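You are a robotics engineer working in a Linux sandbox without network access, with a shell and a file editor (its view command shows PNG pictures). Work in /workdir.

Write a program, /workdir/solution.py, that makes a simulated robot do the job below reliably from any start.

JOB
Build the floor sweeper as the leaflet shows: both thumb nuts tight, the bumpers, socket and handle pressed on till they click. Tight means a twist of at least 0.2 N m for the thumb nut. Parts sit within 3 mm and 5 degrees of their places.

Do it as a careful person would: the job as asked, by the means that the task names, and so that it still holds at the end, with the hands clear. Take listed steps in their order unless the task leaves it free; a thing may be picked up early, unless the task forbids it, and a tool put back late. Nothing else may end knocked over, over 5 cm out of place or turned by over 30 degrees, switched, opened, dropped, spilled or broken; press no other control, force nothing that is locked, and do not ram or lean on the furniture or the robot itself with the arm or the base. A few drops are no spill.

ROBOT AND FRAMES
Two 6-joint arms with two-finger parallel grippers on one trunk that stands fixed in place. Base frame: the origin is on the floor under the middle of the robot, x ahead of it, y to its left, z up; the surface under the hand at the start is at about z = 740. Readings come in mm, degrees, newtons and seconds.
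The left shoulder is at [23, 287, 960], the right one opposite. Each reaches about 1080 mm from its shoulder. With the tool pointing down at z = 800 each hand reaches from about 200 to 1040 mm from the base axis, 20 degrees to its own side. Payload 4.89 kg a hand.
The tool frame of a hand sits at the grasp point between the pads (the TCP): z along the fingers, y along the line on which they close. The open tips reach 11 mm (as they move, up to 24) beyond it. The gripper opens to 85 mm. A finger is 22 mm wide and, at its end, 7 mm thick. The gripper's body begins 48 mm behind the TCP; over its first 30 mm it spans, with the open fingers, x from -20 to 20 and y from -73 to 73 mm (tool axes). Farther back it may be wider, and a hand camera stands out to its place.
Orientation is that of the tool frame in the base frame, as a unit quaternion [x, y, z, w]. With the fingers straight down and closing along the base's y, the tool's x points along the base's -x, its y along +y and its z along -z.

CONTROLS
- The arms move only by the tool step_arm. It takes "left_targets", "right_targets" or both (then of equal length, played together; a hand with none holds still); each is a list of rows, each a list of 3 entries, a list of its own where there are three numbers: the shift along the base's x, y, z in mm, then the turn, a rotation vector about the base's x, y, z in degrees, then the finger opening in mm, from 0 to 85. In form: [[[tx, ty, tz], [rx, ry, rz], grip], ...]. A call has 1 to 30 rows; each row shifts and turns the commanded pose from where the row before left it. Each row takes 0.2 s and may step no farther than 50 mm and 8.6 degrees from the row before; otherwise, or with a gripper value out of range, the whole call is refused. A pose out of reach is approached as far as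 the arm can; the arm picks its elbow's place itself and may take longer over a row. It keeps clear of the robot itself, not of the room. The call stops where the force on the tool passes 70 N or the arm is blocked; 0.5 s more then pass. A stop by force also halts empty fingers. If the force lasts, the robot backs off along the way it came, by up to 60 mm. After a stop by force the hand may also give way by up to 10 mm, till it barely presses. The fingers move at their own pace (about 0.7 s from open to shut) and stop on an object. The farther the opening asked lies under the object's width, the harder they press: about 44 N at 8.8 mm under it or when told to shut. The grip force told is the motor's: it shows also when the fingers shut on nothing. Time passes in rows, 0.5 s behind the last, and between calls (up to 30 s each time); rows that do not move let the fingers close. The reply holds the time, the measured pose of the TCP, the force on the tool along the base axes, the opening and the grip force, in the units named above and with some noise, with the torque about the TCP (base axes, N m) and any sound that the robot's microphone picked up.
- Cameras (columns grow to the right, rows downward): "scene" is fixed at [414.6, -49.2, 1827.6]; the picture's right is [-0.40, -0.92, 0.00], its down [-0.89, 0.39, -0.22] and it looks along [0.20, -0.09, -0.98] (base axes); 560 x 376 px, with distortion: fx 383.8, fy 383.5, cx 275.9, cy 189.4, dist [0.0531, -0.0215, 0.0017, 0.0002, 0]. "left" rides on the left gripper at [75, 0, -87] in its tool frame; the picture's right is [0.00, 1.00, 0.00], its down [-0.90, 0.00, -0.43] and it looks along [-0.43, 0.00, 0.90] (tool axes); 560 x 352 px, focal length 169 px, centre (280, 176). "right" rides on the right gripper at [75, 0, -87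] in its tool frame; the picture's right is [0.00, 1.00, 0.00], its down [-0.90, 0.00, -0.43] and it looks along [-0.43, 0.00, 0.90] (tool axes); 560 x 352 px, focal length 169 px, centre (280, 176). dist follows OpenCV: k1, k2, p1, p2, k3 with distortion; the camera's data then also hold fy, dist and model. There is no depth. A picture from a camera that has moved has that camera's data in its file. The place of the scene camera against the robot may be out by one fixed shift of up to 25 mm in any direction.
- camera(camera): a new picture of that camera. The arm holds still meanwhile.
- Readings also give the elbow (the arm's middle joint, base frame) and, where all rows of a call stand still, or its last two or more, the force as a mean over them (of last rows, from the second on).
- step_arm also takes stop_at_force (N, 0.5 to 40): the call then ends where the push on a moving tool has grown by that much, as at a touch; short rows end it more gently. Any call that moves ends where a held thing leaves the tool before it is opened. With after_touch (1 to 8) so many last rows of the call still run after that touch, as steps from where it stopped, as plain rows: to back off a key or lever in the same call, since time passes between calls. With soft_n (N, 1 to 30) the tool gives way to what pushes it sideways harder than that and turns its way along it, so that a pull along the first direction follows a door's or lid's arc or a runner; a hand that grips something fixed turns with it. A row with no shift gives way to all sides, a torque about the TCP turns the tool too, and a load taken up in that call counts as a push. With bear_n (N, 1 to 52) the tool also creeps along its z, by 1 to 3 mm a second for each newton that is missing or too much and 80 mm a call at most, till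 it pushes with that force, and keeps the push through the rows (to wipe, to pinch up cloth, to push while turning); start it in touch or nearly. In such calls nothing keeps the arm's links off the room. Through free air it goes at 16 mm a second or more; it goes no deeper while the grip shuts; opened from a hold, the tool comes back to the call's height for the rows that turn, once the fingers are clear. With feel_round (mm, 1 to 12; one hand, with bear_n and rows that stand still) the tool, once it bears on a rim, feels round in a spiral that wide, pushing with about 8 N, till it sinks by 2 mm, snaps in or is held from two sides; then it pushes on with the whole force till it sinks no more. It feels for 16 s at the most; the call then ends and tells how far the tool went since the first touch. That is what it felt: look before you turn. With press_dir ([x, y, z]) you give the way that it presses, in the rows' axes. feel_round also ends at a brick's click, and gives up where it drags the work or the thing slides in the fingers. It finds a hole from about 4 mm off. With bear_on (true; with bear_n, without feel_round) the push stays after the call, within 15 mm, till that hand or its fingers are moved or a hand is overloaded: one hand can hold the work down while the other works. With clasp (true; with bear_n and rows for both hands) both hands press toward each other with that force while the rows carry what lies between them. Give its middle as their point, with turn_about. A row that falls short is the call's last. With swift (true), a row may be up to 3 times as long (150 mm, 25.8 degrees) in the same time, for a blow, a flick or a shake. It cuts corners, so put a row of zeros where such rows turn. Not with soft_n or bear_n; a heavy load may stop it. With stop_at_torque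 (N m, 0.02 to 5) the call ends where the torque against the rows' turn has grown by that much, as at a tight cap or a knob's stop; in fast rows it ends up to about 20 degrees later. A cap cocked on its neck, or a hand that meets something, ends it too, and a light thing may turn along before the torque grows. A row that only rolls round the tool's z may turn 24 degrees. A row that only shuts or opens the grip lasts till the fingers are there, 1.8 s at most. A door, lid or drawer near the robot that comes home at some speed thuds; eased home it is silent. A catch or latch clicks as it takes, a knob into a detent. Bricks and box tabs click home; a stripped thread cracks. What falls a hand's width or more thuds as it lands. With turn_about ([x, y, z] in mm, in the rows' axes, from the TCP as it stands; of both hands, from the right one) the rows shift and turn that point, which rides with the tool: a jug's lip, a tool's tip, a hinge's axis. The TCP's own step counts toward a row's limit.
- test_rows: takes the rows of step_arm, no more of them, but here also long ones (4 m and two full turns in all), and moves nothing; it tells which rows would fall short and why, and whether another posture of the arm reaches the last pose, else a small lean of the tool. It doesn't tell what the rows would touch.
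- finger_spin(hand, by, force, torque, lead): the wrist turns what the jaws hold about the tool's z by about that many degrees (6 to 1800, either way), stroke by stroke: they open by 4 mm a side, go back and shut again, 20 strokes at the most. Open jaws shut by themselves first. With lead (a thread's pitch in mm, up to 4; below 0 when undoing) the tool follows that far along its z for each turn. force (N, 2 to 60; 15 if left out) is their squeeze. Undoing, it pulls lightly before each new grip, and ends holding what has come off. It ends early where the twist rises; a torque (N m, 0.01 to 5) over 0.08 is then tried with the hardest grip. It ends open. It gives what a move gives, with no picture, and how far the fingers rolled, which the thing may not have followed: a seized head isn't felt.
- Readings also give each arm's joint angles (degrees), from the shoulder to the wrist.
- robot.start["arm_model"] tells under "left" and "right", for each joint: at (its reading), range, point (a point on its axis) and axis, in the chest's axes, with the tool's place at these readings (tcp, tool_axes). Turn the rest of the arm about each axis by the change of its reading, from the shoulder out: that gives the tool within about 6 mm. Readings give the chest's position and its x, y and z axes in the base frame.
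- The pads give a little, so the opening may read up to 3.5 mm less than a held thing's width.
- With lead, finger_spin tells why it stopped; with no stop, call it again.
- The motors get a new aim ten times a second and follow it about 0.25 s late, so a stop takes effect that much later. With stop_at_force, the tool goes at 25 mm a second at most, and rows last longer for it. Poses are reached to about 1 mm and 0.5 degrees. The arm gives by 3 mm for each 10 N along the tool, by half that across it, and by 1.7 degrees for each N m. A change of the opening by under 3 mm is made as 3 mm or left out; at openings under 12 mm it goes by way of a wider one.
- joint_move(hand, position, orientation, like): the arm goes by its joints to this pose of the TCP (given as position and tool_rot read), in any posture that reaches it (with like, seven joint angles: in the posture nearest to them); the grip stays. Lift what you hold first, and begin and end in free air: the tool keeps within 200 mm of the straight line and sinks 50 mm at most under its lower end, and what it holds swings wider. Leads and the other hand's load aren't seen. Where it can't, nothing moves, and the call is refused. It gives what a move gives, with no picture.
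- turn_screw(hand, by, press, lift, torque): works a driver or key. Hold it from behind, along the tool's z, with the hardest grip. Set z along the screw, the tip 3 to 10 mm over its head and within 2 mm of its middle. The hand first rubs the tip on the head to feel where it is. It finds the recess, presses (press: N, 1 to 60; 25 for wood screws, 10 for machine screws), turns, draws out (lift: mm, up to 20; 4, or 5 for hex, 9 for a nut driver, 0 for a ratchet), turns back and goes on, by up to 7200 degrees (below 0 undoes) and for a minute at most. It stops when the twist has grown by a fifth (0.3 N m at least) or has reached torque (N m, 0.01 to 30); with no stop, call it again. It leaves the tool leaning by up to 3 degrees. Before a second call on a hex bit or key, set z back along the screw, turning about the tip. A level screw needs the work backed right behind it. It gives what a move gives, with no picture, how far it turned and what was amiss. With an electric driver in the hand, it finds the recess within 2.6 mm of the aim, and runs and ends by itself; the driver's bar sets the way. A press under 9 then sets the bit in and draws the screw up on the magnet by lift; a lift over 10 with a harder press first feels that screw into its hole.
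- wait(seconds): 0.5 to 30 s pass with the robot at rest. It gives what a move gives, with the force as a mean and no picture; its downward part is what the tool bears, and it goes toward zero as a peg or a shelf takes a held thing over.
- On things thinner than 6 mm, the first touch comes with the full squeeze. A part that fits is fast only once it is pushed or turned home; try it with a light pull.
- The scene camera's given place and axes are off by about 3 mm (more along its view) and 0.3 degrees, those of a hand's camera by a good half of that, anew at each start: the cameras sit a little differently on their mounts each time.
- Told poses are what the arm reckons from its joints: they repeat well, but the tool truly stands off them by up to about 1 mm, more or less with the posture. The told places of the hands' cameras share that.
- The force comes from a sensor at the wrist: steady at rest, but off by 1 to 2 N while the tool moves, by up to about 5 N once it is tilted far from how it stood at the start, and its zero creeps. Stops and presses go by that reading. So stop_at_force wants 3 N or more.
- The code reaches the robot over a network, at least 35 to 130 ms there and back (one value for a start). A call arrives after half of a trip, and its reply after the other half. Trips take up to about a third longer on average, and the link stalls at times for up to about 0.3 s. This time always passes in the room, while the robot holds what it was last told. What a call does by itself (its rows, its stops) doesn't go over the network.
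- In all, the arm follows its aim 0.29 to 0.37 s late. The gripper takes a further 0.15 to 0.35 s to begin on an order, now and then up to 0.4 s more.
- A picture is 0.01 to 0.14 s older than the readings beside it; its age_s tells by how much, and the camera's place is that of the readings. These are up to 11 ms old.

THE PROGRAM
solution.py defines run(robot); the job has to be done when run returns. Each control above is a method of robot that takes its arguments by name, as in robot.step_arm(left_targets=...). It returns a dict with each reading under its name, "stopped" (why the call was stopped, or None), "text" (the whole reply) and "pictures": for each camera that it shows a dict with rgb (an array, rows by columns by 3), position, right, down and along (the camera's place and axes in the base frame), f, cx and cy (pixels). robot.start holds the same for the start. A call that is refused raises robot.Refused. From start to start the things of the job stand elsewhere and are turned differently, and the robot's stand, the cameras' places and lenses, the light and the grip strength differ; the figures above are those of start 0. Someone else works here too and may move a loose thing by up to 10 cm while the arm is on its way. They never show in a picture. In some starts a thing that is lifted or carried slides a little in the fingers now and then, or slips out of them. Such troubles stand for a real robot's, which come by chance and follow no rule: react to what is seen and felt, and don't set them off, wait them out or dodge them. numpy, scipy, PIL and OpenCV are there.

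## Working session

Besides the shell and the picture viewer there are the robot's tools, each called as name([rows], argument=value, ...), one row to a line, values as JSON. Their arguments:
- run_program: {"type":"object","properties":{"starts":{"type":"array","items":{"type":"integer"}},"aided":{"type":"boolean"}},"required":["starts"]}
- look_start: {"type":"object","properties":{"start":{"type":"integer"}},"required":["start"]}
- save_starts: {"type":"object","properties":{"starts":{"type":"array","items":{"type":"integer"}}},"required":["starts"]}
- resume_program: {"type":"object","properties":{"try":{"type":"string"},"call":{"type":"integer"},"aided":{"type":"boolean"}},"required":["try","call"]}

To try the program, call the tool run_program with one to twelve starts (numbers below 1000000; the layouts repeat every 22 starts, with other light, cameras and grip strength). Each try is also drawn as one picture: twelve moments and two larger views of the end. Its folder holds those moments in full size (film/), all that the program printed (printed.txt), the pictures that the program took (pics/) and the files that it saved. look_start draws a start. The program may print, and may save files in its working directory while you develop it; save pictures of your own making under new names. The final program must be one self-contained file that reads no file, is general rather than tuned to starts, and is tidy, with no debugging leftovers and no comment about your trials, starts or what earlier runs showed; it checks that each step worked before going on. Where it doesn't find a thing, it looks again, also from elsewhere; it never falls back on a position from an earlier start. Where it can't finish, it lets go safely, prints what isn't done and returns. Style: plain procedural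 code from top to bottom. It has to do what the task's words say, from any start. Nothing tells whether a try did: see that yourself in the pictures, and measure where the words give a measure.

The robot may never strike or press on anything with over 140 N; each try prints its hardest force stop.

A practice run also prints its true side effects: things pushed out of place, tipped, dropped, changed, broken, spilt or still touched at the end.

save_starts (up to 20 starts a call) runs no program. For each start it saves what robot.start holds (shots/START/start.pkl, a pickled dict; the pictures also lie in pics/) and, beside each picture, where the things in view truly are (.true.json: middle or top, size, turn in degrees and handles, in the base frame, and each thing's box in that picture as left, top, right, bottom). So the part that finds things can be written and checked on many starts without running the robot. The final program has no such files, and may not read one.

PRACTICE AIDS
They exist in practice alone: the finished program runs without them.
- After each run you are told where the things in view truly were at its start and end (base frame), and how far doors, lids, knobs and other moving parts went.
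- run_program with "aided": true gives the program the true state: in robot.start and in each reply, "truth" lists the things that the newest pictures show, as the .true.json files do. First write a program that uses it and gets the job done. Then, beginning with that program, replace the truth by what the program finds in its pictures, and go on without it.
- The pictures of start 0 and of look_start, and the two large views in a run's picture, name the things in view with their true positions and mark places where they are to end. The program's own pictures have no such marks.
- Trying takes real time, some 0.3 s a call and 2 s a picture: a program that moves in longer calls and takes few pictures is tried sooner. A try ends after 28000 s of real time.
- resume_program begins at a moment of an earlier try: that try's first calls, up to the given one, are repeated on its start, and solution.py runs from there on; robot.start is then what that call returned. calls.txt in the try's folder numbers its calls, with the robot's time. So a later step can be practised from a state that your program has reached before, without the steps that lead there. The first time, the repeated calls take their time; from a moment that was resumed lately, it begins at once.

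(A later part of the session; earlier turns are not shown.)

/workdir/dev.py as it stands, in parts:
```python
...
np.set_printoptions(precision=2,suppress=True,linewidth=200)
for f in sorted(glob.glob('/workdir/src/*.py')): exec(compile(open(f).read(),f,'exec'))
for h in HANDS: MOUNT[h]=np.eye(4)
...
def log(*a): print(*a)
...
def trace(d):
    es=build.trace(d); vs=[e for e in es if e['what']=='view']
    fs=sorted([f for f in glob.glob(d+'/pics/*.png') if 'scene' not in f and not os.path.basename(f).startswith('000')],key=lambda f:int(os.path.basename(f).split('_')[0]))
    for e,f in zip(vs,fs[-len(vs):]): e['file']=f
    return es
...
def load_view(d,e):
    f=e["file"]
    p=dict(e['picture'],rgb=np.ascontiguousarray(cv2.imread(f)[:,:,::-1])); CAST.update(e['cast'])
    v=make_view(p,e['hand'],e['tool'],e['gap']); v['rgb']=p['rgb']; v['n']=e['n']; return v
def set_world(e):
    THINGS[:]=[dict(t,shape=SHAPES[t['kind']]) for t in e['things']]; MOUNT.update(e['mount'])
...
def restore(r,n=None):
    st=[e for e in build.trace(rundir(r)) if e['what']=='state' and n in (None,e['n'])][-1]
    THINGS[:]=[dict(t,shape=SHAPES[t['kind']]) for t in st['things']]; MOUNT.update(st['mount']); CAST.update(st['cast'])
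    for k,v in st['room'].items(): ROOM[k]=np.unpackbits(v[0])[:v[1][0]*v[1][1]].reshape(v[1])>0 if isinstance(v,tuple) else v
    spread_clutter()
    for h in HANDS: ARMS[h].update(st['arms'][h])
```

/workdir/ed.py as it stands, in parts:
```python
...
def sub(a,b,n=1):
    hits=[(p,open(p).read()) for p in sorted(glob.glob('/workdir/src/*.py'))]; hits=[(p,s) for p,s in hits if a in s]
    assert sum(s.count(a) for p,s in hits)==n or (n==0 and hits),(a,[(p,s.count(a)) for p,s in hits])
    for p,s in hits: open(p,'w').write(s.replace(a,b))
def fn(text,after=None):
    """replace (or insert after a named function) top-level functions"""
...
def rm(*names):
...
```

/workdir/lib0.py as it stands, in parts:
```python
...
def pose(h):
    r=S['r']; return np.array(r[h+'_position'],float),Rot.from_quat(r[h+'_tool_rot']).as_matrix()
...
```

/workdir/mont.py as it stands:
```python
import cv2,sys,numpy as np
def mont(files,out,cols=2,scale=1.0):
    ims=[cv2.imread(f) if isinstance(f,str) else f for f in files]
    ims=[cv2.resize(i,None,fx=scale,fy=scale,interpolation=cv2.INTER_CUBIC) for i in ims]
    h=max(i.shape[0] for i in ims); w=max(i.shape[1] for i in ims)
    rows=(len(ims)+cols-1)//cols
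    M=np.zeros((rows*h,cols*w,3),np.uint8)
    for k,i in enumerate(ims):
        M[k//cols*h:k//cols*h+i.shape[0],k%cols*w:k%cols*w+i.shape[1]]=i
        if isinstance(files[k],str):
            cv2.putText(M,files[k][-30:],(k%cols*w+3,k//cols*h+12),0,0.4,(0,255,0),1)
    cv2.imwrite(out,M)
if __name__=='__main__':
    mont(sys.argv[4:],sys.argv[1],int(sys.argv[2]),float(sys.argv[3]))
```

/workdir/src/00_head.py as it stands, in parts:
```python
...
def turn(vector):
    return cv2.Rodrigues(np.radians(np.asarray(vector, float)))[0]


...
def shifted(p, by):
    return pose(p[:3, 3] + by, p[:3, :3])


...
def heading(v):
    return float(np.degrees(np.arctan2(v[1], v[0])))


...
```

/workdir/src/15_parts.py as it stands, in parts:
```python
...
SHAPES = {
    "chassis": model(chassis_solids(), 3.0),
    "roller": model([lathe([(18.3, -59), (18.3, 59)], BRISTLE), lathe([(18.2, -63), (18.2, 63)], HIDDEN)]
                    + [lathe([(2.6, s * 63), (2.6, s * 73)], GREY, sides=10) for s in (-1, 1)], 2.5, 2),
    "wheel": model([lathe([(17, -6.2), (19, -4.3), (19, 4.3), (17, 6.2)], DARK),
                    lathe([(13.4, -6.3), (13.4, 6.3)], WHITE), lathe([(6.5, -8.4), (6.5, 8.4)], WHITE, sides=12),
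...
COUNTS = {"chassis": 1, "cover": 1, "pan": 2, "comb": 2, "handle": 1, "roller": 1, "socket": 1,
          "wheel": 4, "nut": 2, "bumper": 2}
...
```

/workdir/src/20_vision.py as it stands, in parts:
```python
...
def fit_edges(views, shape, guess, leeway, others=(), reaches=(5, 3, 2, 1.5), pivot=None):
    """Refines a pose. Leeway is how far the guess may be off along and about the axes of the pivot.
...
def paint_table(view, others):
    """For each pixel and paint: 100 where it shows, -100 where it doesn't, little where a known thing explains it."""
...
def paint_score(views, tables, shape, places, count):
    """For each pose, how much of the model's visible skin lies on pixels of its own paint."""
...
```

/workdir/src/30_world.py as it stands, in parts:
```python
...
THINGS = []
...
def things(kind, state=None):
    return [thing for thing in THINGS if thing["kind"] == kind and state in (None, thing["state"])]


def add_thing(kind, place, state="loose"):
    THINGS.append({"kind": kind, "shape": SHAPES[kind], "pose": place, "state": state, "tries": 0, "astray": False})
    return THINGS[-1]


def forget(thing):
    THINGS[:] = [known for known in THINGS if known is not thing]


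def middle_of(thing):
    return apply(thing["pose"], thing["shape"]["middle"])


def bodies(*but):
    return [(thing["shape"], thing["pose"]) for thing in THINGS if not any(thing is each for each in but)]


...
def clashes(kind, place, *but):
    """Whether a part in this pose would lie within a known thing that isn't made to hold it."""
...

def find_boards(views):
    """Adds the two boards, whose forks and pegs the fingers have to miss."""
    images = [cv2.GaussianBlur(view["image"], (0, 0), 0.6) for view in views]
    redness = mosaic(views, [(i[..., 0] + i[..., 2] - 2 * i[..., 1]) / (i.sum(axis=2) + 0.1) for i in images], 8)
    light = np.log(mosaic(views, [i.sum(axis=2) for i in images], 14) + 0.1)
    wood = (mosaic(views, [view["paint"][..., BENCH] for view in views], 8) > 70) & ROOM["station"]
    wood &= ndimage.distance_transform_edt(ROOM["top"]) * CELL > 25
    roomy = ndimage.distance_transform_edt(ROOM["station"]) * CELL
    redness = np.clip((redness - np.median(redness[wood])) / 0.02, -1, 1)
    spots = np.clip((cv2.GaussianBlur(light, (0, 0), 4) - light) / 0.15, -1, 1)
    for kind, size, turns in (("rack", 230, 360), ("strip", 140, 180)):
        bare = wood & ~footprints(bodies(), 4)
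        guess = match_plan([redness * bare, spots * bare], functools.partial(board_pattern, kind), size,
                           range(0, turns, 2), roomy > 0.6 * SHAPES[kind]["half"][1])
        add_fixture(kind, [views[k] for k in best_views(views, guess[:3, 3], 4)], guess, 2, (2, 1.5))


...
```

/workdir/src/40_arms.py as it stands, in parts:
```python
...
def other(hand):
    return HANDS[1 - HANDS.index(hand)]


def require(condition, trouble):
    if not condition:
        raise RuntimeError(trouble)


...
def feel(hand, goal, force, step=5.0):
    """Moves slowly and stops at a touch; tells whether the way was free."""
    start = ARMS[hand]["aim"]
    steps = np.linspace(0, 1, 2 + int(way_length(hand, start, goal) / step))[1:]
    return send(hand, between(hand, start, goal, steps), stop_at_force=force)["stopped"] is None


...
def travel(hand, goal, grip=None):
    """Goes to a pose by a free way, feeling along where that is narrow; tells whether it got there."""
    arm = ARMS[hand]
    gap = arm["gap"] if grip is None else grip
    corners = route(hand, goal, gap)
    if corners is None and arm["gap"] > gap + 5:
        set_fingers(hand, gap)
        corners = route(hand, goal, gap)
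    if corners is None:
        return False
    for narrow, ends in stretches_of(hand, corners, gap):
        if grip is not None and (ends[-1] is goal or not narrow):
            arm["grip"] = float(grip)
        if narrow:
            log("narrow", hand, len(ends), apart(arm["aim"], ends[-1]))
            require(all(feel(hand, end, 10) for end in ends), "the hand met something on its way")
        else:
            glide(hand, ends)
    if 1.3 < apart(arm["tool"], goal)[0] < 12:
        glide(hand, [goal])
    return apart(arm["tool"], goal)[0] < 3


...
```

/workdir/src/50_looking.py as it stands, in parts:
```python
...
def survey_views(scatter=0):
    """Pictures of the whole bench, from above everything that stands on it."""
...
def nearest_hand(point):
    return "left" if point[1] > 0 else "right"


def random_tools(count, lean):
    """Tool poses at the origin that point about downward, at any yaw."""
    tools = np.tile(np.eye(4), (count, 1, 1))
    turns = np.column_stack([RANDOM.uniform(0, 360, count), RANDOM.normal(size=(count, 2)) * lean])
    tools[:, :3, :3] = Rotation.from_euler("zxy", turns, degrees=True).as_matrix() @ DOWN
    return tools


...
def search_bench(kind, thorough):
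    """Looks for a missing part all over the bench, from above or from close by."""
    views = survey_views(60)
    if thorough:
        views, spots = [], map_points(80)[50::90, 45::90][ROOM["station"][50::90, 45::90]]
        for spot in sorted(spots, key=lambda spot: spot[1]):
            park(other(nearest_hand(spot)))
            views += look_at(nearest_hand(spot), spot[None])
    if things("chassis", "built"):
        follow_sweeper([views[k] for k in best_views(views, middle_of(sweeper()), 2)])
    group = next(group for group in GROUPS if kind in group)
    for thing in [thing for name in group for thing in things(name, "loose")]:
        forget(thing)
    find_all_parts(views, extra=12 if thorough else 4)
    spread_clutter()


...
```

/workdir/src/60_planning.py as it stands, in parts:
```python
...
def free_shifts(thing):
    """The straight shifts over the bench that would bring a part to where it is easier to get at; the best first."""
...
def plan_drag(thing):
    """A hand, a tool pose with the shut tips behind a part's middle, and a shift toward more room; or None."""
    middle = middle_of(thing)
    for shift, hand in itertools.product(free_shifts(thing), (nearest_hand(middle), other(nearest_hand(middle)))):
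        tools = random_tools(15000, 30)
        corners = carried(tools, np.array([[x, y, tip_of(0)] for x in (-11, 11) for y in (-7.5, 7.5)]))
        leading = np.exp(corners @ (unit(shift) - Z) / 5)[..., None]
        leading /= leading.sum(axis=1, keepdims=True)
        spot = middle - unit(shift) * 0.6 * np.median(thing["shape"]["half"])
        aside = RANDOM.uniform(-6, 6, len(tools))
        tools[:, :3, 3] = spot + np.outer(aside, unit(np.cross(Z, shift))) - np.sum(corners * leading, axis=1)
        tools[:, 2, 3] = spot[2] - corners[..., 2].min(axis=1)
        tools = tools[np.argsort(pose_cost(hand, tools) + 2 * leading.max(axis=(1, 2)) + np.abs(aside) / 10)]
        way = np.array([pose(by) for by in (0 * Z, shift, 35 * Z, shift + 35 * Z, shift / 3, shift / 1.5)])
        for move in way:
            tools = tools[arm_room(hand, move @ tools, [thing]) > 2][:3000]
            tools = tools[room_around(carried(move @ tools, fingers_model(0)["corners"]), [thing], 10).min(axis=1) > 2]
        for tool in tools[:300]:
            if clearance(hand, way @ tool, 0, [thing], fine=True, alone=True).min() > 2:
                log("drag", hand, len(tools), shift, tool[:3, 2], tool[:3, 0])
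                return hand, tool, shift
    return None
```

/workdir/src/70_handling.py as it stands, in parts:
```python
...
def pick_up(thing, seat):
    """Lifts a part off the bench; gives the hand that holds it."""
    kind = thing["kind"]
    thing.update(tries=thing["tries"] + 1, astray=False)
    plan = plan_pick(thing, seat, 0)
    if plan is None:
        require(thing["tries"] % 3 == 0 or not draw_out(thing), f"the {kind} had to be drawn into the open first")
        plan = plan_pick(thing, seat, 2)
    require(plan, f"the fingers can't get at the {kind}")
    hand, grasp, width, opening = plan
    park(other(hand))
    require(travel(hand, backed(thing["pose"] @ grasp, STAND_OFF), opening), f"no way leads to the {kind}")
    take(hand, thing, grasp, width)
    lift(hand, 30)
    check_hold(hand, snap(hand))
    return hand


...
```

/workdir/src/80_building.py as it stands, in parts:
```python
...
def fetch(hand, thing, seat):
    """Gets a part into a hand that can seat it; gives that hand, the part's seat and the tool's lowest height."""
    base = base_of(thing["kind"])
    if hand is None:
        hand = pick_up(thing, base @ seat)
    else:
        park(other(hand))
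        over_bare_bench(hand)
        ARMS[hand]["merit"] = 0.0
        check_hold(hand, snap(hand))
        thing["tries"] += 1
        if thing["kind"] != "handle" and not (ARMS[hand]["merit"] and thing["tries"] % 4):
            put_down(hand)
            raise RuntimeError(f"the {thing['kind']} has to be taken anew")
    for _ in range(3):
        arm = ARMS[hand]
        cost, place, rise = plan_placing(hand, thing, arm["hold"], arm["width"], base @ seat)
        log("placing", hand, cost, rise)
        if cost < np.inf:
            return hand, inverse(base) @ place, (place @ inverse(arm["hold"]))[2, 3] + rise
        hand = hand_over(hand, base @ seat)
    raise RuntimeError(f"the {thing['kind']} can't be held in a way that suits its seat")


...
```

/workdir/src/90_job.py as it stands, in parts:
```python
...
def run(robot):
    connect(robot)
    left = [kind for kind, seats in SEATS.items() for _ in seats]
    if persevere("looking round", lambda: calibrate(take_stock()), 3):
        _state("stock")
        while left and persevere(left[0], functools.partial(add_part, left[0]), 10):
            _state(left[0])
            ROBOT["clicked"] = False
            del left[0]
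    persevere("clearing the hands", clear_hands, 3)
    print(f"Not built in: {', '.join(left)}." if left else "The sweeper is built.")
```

```bash
cd /workdir && cat > /tmp/p.py <<'EOF'
import sys; sys.path.insert(0,'/workdir')
from ed import *
sub('require(all(feel(hand, end, 10) for end in ends)','require(all(feel(hand, end, 5) for end in ends)')
sub('''    middle = middle_of(thing)
    for shift, hand in itertools.product(free_shifts(thing), (nearest_hand(middle), other(nearest_hand(middle)))):
        tools = random_tools(15000, 30)
''','''    middle = middle_of(thing)
    hands = (nearest_hand(middle), other(nearest_hand(middle)))
    for lean, shift, hand in itertools.product((14, 30), free_shifts(thing), hands):
        tools = random_tools(15000, lean)
''')
fn('''def shows_there(views, tables, kind, place):
    return paint_score(views, tables, SHAPES[kind], place[None], 400)[1][0] > -0.5


def find_racked_parts(views):
    """Adds the combs and the handle if they show in their holders."""
    rack = things("rack")[0]["pose"]
    tables = [paint_table(view, bodies()) for view in views]
    for kind, at in (("comb", (0, 0, 21)), ("comb", (47, 0, 21)), ("handle", (166, -66, 8))):
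        guess = rack @ pose(at, turn(Z * 90))
        place = fit_edges(views, SHAPES[kind], guess, (1, 1, 0.3, 0.3, 0.3, 0.5), bodies(), (3, 2))[0]
        if len(things(kind)) < COUNTS[kind] and shows_there(views, tables, kind, place) and not clashes(kind, place):
            add_thing(kind, place)
            log("found", kind, place[:3, 3])


def follow_rack(views):
    """Finds the boards anew if the handle is not where it stood, for the rack is light and may have been pushed."""
    for handle in things("handle", "loose"):
        if not shows_there(views, [paint_table(view, bodies(handle)) for view in views], "handle", handle["pose"]):
            for thing in things("rack") + things("strip") + things("comb", "loose") + [handle]:
                forget(thing)
            find_boards(views)
            find_racked_parts(views)
''',after='find_boards')
sub('''    views = survey_views(60)
    if thorough:''','''    views = survey_views(60)
    follow_rack(views)
    if thorough:''')
EOF
python3 /tmp/p.py; python3 build.py final; python3 lint.py; cat > /tmp/b.py <<'EOF'
import sys; sys.path.insert(0,'/workdir')
from dev import *
for d in sorted(glob.glob('runs/027*')):
    es=trace(d); V=[e for e in es if e['what']=='view' and abs(e['tool'][2,3]-1100)<2]
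    groups=[]
    for e in V:
        if groups and e['n']-groups[-1][-1]['n']<7: groups[-1].append(e)
        else: groups.append([e])
    for g in groups[:3]:
        if len(g)<8: continue
        st=[e['n'] for e in es if e['what']=='state']
        restore(d[5:],max([st[0]]+[n for n in st if n<g[0]['n']]))
        if g[0]['n']>30: set_world(g[-1])
        vs=[load_view(d,e) for e in g[:10]]
        h=things('handle')
        if not h: continue
        h=h[0]; T=[paint_table(v,bodies(h)) for v in vs]
        print(d,g[0]['n'],len(g),[round(float(paint_score(vs,T,h['shape'],shifted(h['pose'],s)[None],400)[1][0]),2) for s in (0*X,5*X,10*X,20*X,40*X,10*Y,20*Y,40*Y)])
        if g[0]['n']>30:
            follow_rack(vs); print([(t['kind'],t['pose'][:3,3],round(heading(t['pose'][:3,0]))) for t in THINGS if t['kind'] in('rack','strip','comb','handle')])
EOF
python3 /tmp/b.py
```

```text
2219 lines
unused set()
blank runs []
comments ['# What gives a part away: its paints, the size of its blob and, for each height of that, how its axis may lean.', '# A pinch: a point of the part, the line on which the fingers close, the way they point, how far that may', '# swing about the line, the width between the pads, and how far the tips may reach past the point.', '# A fit: how far above its seat a part first meets anything, from what height it may fall home,', '# and how far the tool may lean.']
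runs/027_start222 5 12 [0.69, 0.49, 0.2, -0.13, -0.23, 0.28, -0.15, -0.51]
runs/027_start222 594 10 [0.25, 0.03, -0.2, -0.41, -0.61, -0.12, -0.59, -0.83]
[('rack', array([ 644.86, -346.13,  739.98]), 0), ('strip', array([790.06, -90.56, 739.99]), 90), ('comb', array([672.17, -94.01, 764.99]), -91), ('comb', array([622.18, -93.23, 764.99]), -91), ('handle', array([ 811.54, -411.05,  747.95]), 90)]
runs/027_start232 5 12 [0.59, 0.36, 0.04, -0.5, -0.77, 0.14, -0.41, -0.77]
runs/027_start255 5 12 [0.59, 0.38, 0.07, -0.5, -0.88, 0.21, -0.31, -0.89]
runs/027_start256 5 12 [0.68, 0.46, 0.12, -0.43, -0.88, 0.31, -0.22, -0.83]
runs/027_start256 399 10 [0.57, 0.56, 0.33, -0.19, -0.48, 0.2, -0.36, -0.83]
[('rack', array([ 594.48, -193.58,  739.96]), 0), ('strip', array([755.35,  42.3 , 739.98]), 91), ('comb', array([542.07,  93.33, 765.  ]), -86), ('comb', array([492.19,  89.93, 765.  ]), -86), ('handle', array([ 759.17, -261.89,  747.51]), 90)]
runs/027_start257 5 12 [0.64, 0.5, 0.27, -0.11, -0.39, 0.2, -0.28, -0.71]
runs/027_start258 5 12 [0.63, 0.37, 0.04, -0.37, -0.56, 0.15, -0.34, -0.63]
runs/027_start259 5 12 [0.71, 0.51, 0.26, -0.07, -0.37, 0.37, -0.1, -0.57]
runs/027_start260 5 12 [0.77, 0.58, 0.34, -0.02, -0.46, 0.27, -0.31, -0.6]
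runs/027_start261 5 12 [0.58, 0.33, -0.04, -0.68, -0.86, 0.29, -0.19, -0.78]
runs/027_start262 5 12 [0.65, 0.4, 0.09, -0.25, -0.45, 0.15, -0.33, -0.6]
runs/027_start263 5 12 [0.6, 0.49, 0.28, -0.06, -0.37, 0.2, -0.23, -0.63]
runs/027_start263 220 10 [-0.75, -0.79, -0.81, -0.77, -0.7, -0.82, -0.92, -0.99]
pattern 1.5403516 [ 770. -252.  740.]
pattern 1.8586652 [838.  60. 740.]
found comb [ 768.28 -252.53  760.85]
found comb [ 812.16 -236.55  760.77]
found handle [ 953.22 -258.2   748.17]
[('rack', array([ 771.28, -252.11,  740.01]), 20), ('strip', array([839.55,  59.61, 739.99]), 90), ('comb', array([ 768.28, -252.53,  760.85]), 110), ('comb', array([ 812.16, -236.55,  760.77]), 110), ('handle', array([ 953.22, -258.2 ,  748.17]), 110)]
runs/027_start263 267 10 [-0.82, -0.86, -0.87, -0.88, -0.82, -0.86, -0.91, -0.96]
pattern 1.4578428 [ 808. -288.  740.]
pattern 1.9364125 [838.  60. 740.]
found comb [ 807.86 -288.67  761.21]
found comb [ 846.19 -261.31  761.12]
found handle [ 982.21 -240.81  748.06]
[('rack', array([ 809.16, -288.59,  740.05]), 36), ('strip', array([839.97,  59.28, 739.99]), 90), ('comb', array([ 807.86, -288.67,  761.21]), 126), ('comb', array([ 846.19, -261.31,  761.12]), 126), ('handle', array([ 982.21, -240.81,  748.06]), 126)]
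runs/027_start264 5 12 [0.65, 0.45, 0.17, -0.18, -0.22, 0.28, -0.17, -0.52]
```

```bash
cd /workdir && cat > /tmp/p.py <<'EOF'
import sys; sys.path.insert(0,'/workdir')
from ed import *
rm('shows_there')
fn('''def find_racked_parts(views):
    """Adds the combs and the handle if they show in their holders."""
    rack = things("rack")[0]["pose"]
    tables = [paint_table(view, bodies()) for view in views]
    for kind, at in (("comb", (0, 0, 21)), ("comb", (47, 0, 21)), ("handle", (166, -66, 8))):
        guess = rack @ pose(at, turn(Z * 90))
        place = fit_edges(views, SHAPES[kind], guess, (1, 1, 0.3, 0.3, 0.3, 0.5), bodies(), (3, 2))[0]
        shown = paint_score(views, tables, SHAPES[kind], place[None], 400)[1][0]
        if shown > -0.5 and len(things(kind)) < COUNTS[kind] and not clashes(kind, place):
            add_thing(kind, place)
            log("found", kind, place[:3, 3], shown)


def follow_rack(views):
    """Finds the boards anew if the handle is not where it stood, for the rack is light and may have been pushed."""
    for handle in things("handle", "loose"):
        tables = [paint_table(view, bodies(handle)) for view in views]
        if paint_score(views, tables, handle["shape"], handle["pose"][None], 400)[1][0] < 0:
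            for thing in things("rack") + things("strip") + things("comb", "loose") + [handle]:
                forget(thing)
            find_boards(views)
            find_racked_parts(views)
''')
EOF
python3 /tmp/p.py; python3 build.py final; python3 lint.py | head -2; grep -h TROUBLE runs/027_start262/log.txt; W=150 ./lg 027_start262 | grep -B12 -A6 "did not shut" | cut -c1-150 | head -50;  W=150 ./lg 027_start256 385 425 | head; W=150 ./lg 027_start258 | grep -B3 -A4 "TROUBLE" ; W=150 ./lg 027_start264 | grep -B3 -A4 "TROUBLE"
```

```text
2217 lines
unused set()
blank runs []
[465 1139s] TROUBLE nut the fingers did not shut on the nut as planned
[483 1174s] TROUBLE nut the fingers did not shut on the nut as planned
[503 1216s] TROUBLE nut the fingers did not shut on the nut as planned
[515 1246s] TROUBLE nut the nut has to be taken anew
[420 900s] touch cover 0.44 [ 0.05 0.25 -0.97]
[422 902s] follow cover [ 0.55 0.47 0.57 0. -0. 0.24] 0.79
[422 902s] under [ 0.03 -0.16 -0.01 -0. 0. -0.1 ] 0.72
[438 1085s] touch nut -0.14 [ 0. 0. -1.]
[439 1086s] STATE nut
[444 1098s] refind nut [751.56 34.11 753.45] [-0.91 -0.41 -0. ] (0.48 0.53) moved 4.64
[446 1107s] take nut [ 0.02 0.19 0.03 -0.01 0.02 -0. ] 0.54
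[454 1117s] hold nut [ 0.65 -0.03 0.43 0. 0.78 0.09] 0.19 0.36 0 True
[454 1117s] placing left inf None
[454 1117s] handover 0 [580. -20. 814.22] [ 0. -0.7 -0.71] [ 0. 0.7 -0.71]
[456 1123s] hold nut [ 0.32 -0.01 -0.05 -0. 2.78 0.02] 0.33 0.36 0 True
[458 1128s] take nut [-0.09 0.15 -0.03 0.05 -0. -0. ] 0.41
[465 1139s] TROUBLE nut the fingers did not shut on the nut as planned
[472 1155s] hold nut [-0.95 -0.01 -0.78 0. 1.01 0.05] 0.12 0.38 0 True
[472 1155s] placing left inf None
[472 1155s] handover 0 [580. -20. 813.85] [ 0. -0.68 -0.74] [ 0. 0.68 -0.74]
[474 1157s] hold nut [-0.17 -0.01 -0.23 -0.01 2.38 0.02] 0.39 0.43 0 True
[476 1163s] take nut [-0.26 -0.62 -0.19 0.06 -0.01 -0. ] 0.37
[483 1174s] TROUBLE nut the fingers did not shut on the nut as planned
[490 1190s] hold nut [-0.43 0.05 -0.51 -0.01 1.62 -0.02] 0.33 0.41 0 True
[490 1190s] placing left inf None
[490 1190s] handover 15 [569.41 -43.08 868.25] [-0.17 -0.77 -0.62] [-0.07 0.5 -0.86]
[492 1192s] hold nut [ 0.02 -0.06 -0.06 -0. 2.76 0.03] 0.39 0.47 0 True
[496 1203s] take nut [-0.32 -0.16 0.05 0.01 -0.01 -0. ] 0.32
[503 1216s] TROUBLE nut the fingers did not shut on the nut as planned
[511 1239s] hold nut [ 0.05 0.12 -0.1 -0.01 0.26 -0.03] 0.48 0.49 0 True
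[515 1246s] TROUBLE nut the nut has to be taken anew
[520 1264s] follow cover [ 1.03 -1.68 0.01 -0. 0. 0.13] 0.70
[520 1264s] under [-0.78 -0.08 0.06 0. -0. 0.17] 0.72
[520 1264s] refind nut [567.41 -26.5 747.6 ] [-0. 0. 1.] (0.82 0.97) moved 14.92
[522 1268s] take nut [ 0.28 0.01 -0.05 -0.01 0.04 0. ] 0.86
[385 833s] lowered pan [ 0.09 -1.27] [-1.33 -0.77 4.42 -0.08 -0.04 0.08] 0 [-0.4 0. 1.2]
[389 840s] touch pan -0.13 [ 0. 0. -1.]
[390 841s] STATE pan
[394 850s] refind cover [519.96 322.77 744.18] [ 0.1 -0.04 0.99] (0.14 0.15) moved 42.60
[418 902s] follow chassis [-0.34 0.39 0.09 0. -0. 0.08] 0.80
[423 917s] refind cover [491.31 322.95 740.24] [-0. 0. 1.] (0.78 0.93) moved 1.18
[425 920s] take cover [ 0.19 -0.85 0.61 0.29 0.08 0. ] 0.86
[599 1610s] under [-1.18 0.12 0.05 0. 0. -0.01] 0.67
[599 1610s] refind socket [737.96 11.76 752.19] [ 0. 1. -0.] (0.71 0.84) moved 3.03
[601 1623s] take socket [ 0.71 -0.21 0.16 0.09 -0. -0.18] 0.22
[601 1623s] TROUBLE socket the socket is not where it was
[606 1630s] follow cover [ 0.01 0.24 -0.21 0. -0. -0.05] 0.84
[606 1630s] under [ 0.36 -0.03 -0.01 0. -0. 0.08] 0.57
[606 1630s] refind socket [738.28 11.82 752.13] [ 0.01 1. -0. ] (0.69 0.81) moved 0.33
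[608 1642s] take socket [ 0.57 -0.12 0.12 0.12 -0.02 -0.2 ] 0.37
[625 1645s] take socket [ 0.36 0.37 0.13 -0.04 0. 0.08] 0.66
[631 1652s] hold socket [ 0.31 0.09 0.05 -0.07 0.58 0.07] 0.70 0.72 0 True
[631 1652s] placing right 1.00 0.00
[632 1655s] TROUBLE socket the socket is no longer in the fingers
[636 1663s] follow cover [ 1.35 0.64 -0.2 0. 0. -0.23] 0.70
[636 1663s] under [-0.93 -0.2 0.09 0. -0. 0.1 ] 0.50
[636 1663s] refind socket [725.5 -68.3 763.12] [-0.33 -0.84 -0.43] (0.20 0.20) moved 35.61
[640 1670s] follow cover [-0.83 0.08 -0.18 0. 0. 0.17] 0.78
[640 1670s] under [-0.24 0.08 0.01 -0. 0. -0.49] 0.93
[640 1670s] refind socket [718.21 -69.21 752.24] [-0. -1. 0.] (0.61 0.64) moved 1.01
[642 1682s] take socket [ 0.3 0.3 0.06 -0.06 -0. 0.05] 0.12
[642 1682s] TROUBLE socket the socket is not where it was
[647 1690s] follow cover [-0.01 -0.34 -0.27 -0. 0. -0.01] 0.77
[647 1690s] under [-0.22 -0.08 0. -0. 0. 0.04] 0.97
[647 1690s] refind socket [718.16 -69.37 753.39] [ 0. -1. 0.02] (0.54 0.54) moved 1.16
[650 1721s] narrow left 1 (22.66 0.00)
```

```bash
cd /workdir && W=150 ./lg 027_start262 449 466 all | grep "step" | cut -c1-140; cat pv.py | head -30;  W=150 ./lg 027_start264 650 660
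```

```text
[449 1111s] . step left 2 40.80 p (748.10 38.20 771.60) F (0.90 0.50 0.50) T (-0.03 0.13 -0.02) gap 40.80 0.10 
[450 1112s] . step left 2 40.80 p (748.10 38.20 771.60) F (0.90 0.70 0.30) T (-0.07 0.13 -0.03) gap 40.80 0.00 
[451 1114s] . step left 2 40.80 p (748.00 37.40 771.80) F (0.80 0.50 0.10) T (-0.05 0.13 -0.03) gap 40.80 0.10 
[452 1116s] . step left 3 0.00 p (747.90 37.30 771.90) F (0.30 0.70 0.60) T (-0.08 0.11 -0.02) gap 26.70 50.70 
[453 1117s] . step left 3 0.00 p (748.10 37.50 802.00) F (0.90 0.60 -0.20) T (-0.07 0.14 -0.05) gap 26.70 50.70 
[455 1123s] . step left 22 0.00 p (580.10 -20.00 814.20) F (0.50 1.70 0.80) T (-0.08 0.08 -0.04) gap 26.70 51.10 
[457 1128s] . step right 22 38.80 p (579.80 -76.00 848.70) F (-0.40 -1.60 1.20) T (0.04 -0.08 -0.03) gap 38.70 0.00 
[459 1130s] . step right 2 38.80 p (580.10 -67.10 839.50) F (-0.20 -0.90 1.70) T (-0.09 -0.05 0.00) gap 38.70 0.00 
[460 1132s] . step right 7 38.80 {'stop_at_force': 6} p (580.20 -46.20 815.60) F (-0.50 -1.20 1.50) T (-0.05 -0.06 -0.03) gap 38.70 0.00 
[461 1133s] . step right 2 38.80 p (580.20 -46.20 815.60) F (-0.40 -1.20 1.50) T (-0.05 -0.06 -0.03) gap 38.70 0.00 
[462 1134s] . step right 2 38.80 p (580.20 -46.20 815.60) F (-0.50 -1.40 1.80) T (-0.06 -0.08 -0.04) gap 38.70 0.10 
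[463 1135s] . step right 2 38.80 p (580.20 -46.20 815.60) F (-0.30 -0.90 1.50) T (-0.08 -0.05 -0.01) gap 38.70 0.10 
[464 1137s] . step right 3 0.00 p (580.30 -48.60 816.00) F (-0.20 -7.40 2.50) T (0.07 -0.04 -0.08) gap 16.80 51.10 
[465 1139s] . step right 3 40.80 p (579.90 -46.50 814.90) F (-0.60 -1.00 1.70) T (-0.08 -0.08 -0.04) gap 40.50 0.10 
[466 1141s] . step left 7 0.00 {'stop_at_force': 15} p (579.00 -21.60 841.90) F (0.50 -2.20 -6.80) T (-0.17 0.10 -0.09) gap 26.70 50.90 
import sys,pickle,glob,cv2,numpy as np
from mont import mont
def L(f): return pickle.load(open(f,'rb'))
def bgr(f): return np.ascontiguousarray(L(f)['rgb'][:,:,::-1])
if __name__=='__main__':
    out,cols,sc,crop=sys.argv[1:5]
    ims=[]
    for f in sys.argv[5:]:
        i=bgr(f) if f.endswith('pkl') else cv2.imread(f)
        if crop not in('-','r'):
            x0,y0,x1,y1=map(int,crop.rstrip('r').split(',')); i=i[y0:y1,x0:x1]
        if crop.endswith('r'): i=i[::-1,::-1]
        ims.append(np.ascontiguousarray(i))
    mont(ims,out,int(cols),float(sc))
[650 1721s] narrow left 1 (22.66 0.00)
[652 1723s] take socket [-0.49 0.11 0.02 0.05 0.02 0.07] 0.79
[660 1733s] hold socket [ 0.4 -0.02 0.2 0.51 0. -0.89] 0.50 0.64 0 True
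[660 1733s] placing left inf None
[660 1733s] handover 1 [500.67 -0.12 813. ] [ 0.03 -0.8 -0.6 ] [-0.03 0.79 -0.62]
[660 1733s] narrow left 1 (29.69 0.00)
```

```bash
cd /workdir && cat > /tmp/p.py <<'EOF'
import sys; sys.path.insert(0,'/workdir')
from ed import *
sub('thing["tries"] % 4','thing["tries"] % 3')
sub('functools.partial(add_part, left[0]), 10)','functools.partial(add_part, left[0]), 12)')
EOF
python3 /tmp/p.py; python3 build.py final; python3 lint.py | head -2; python3 build.py dev
```

```text
2217 lines
unused set()
blank runs []
2314 lines
```

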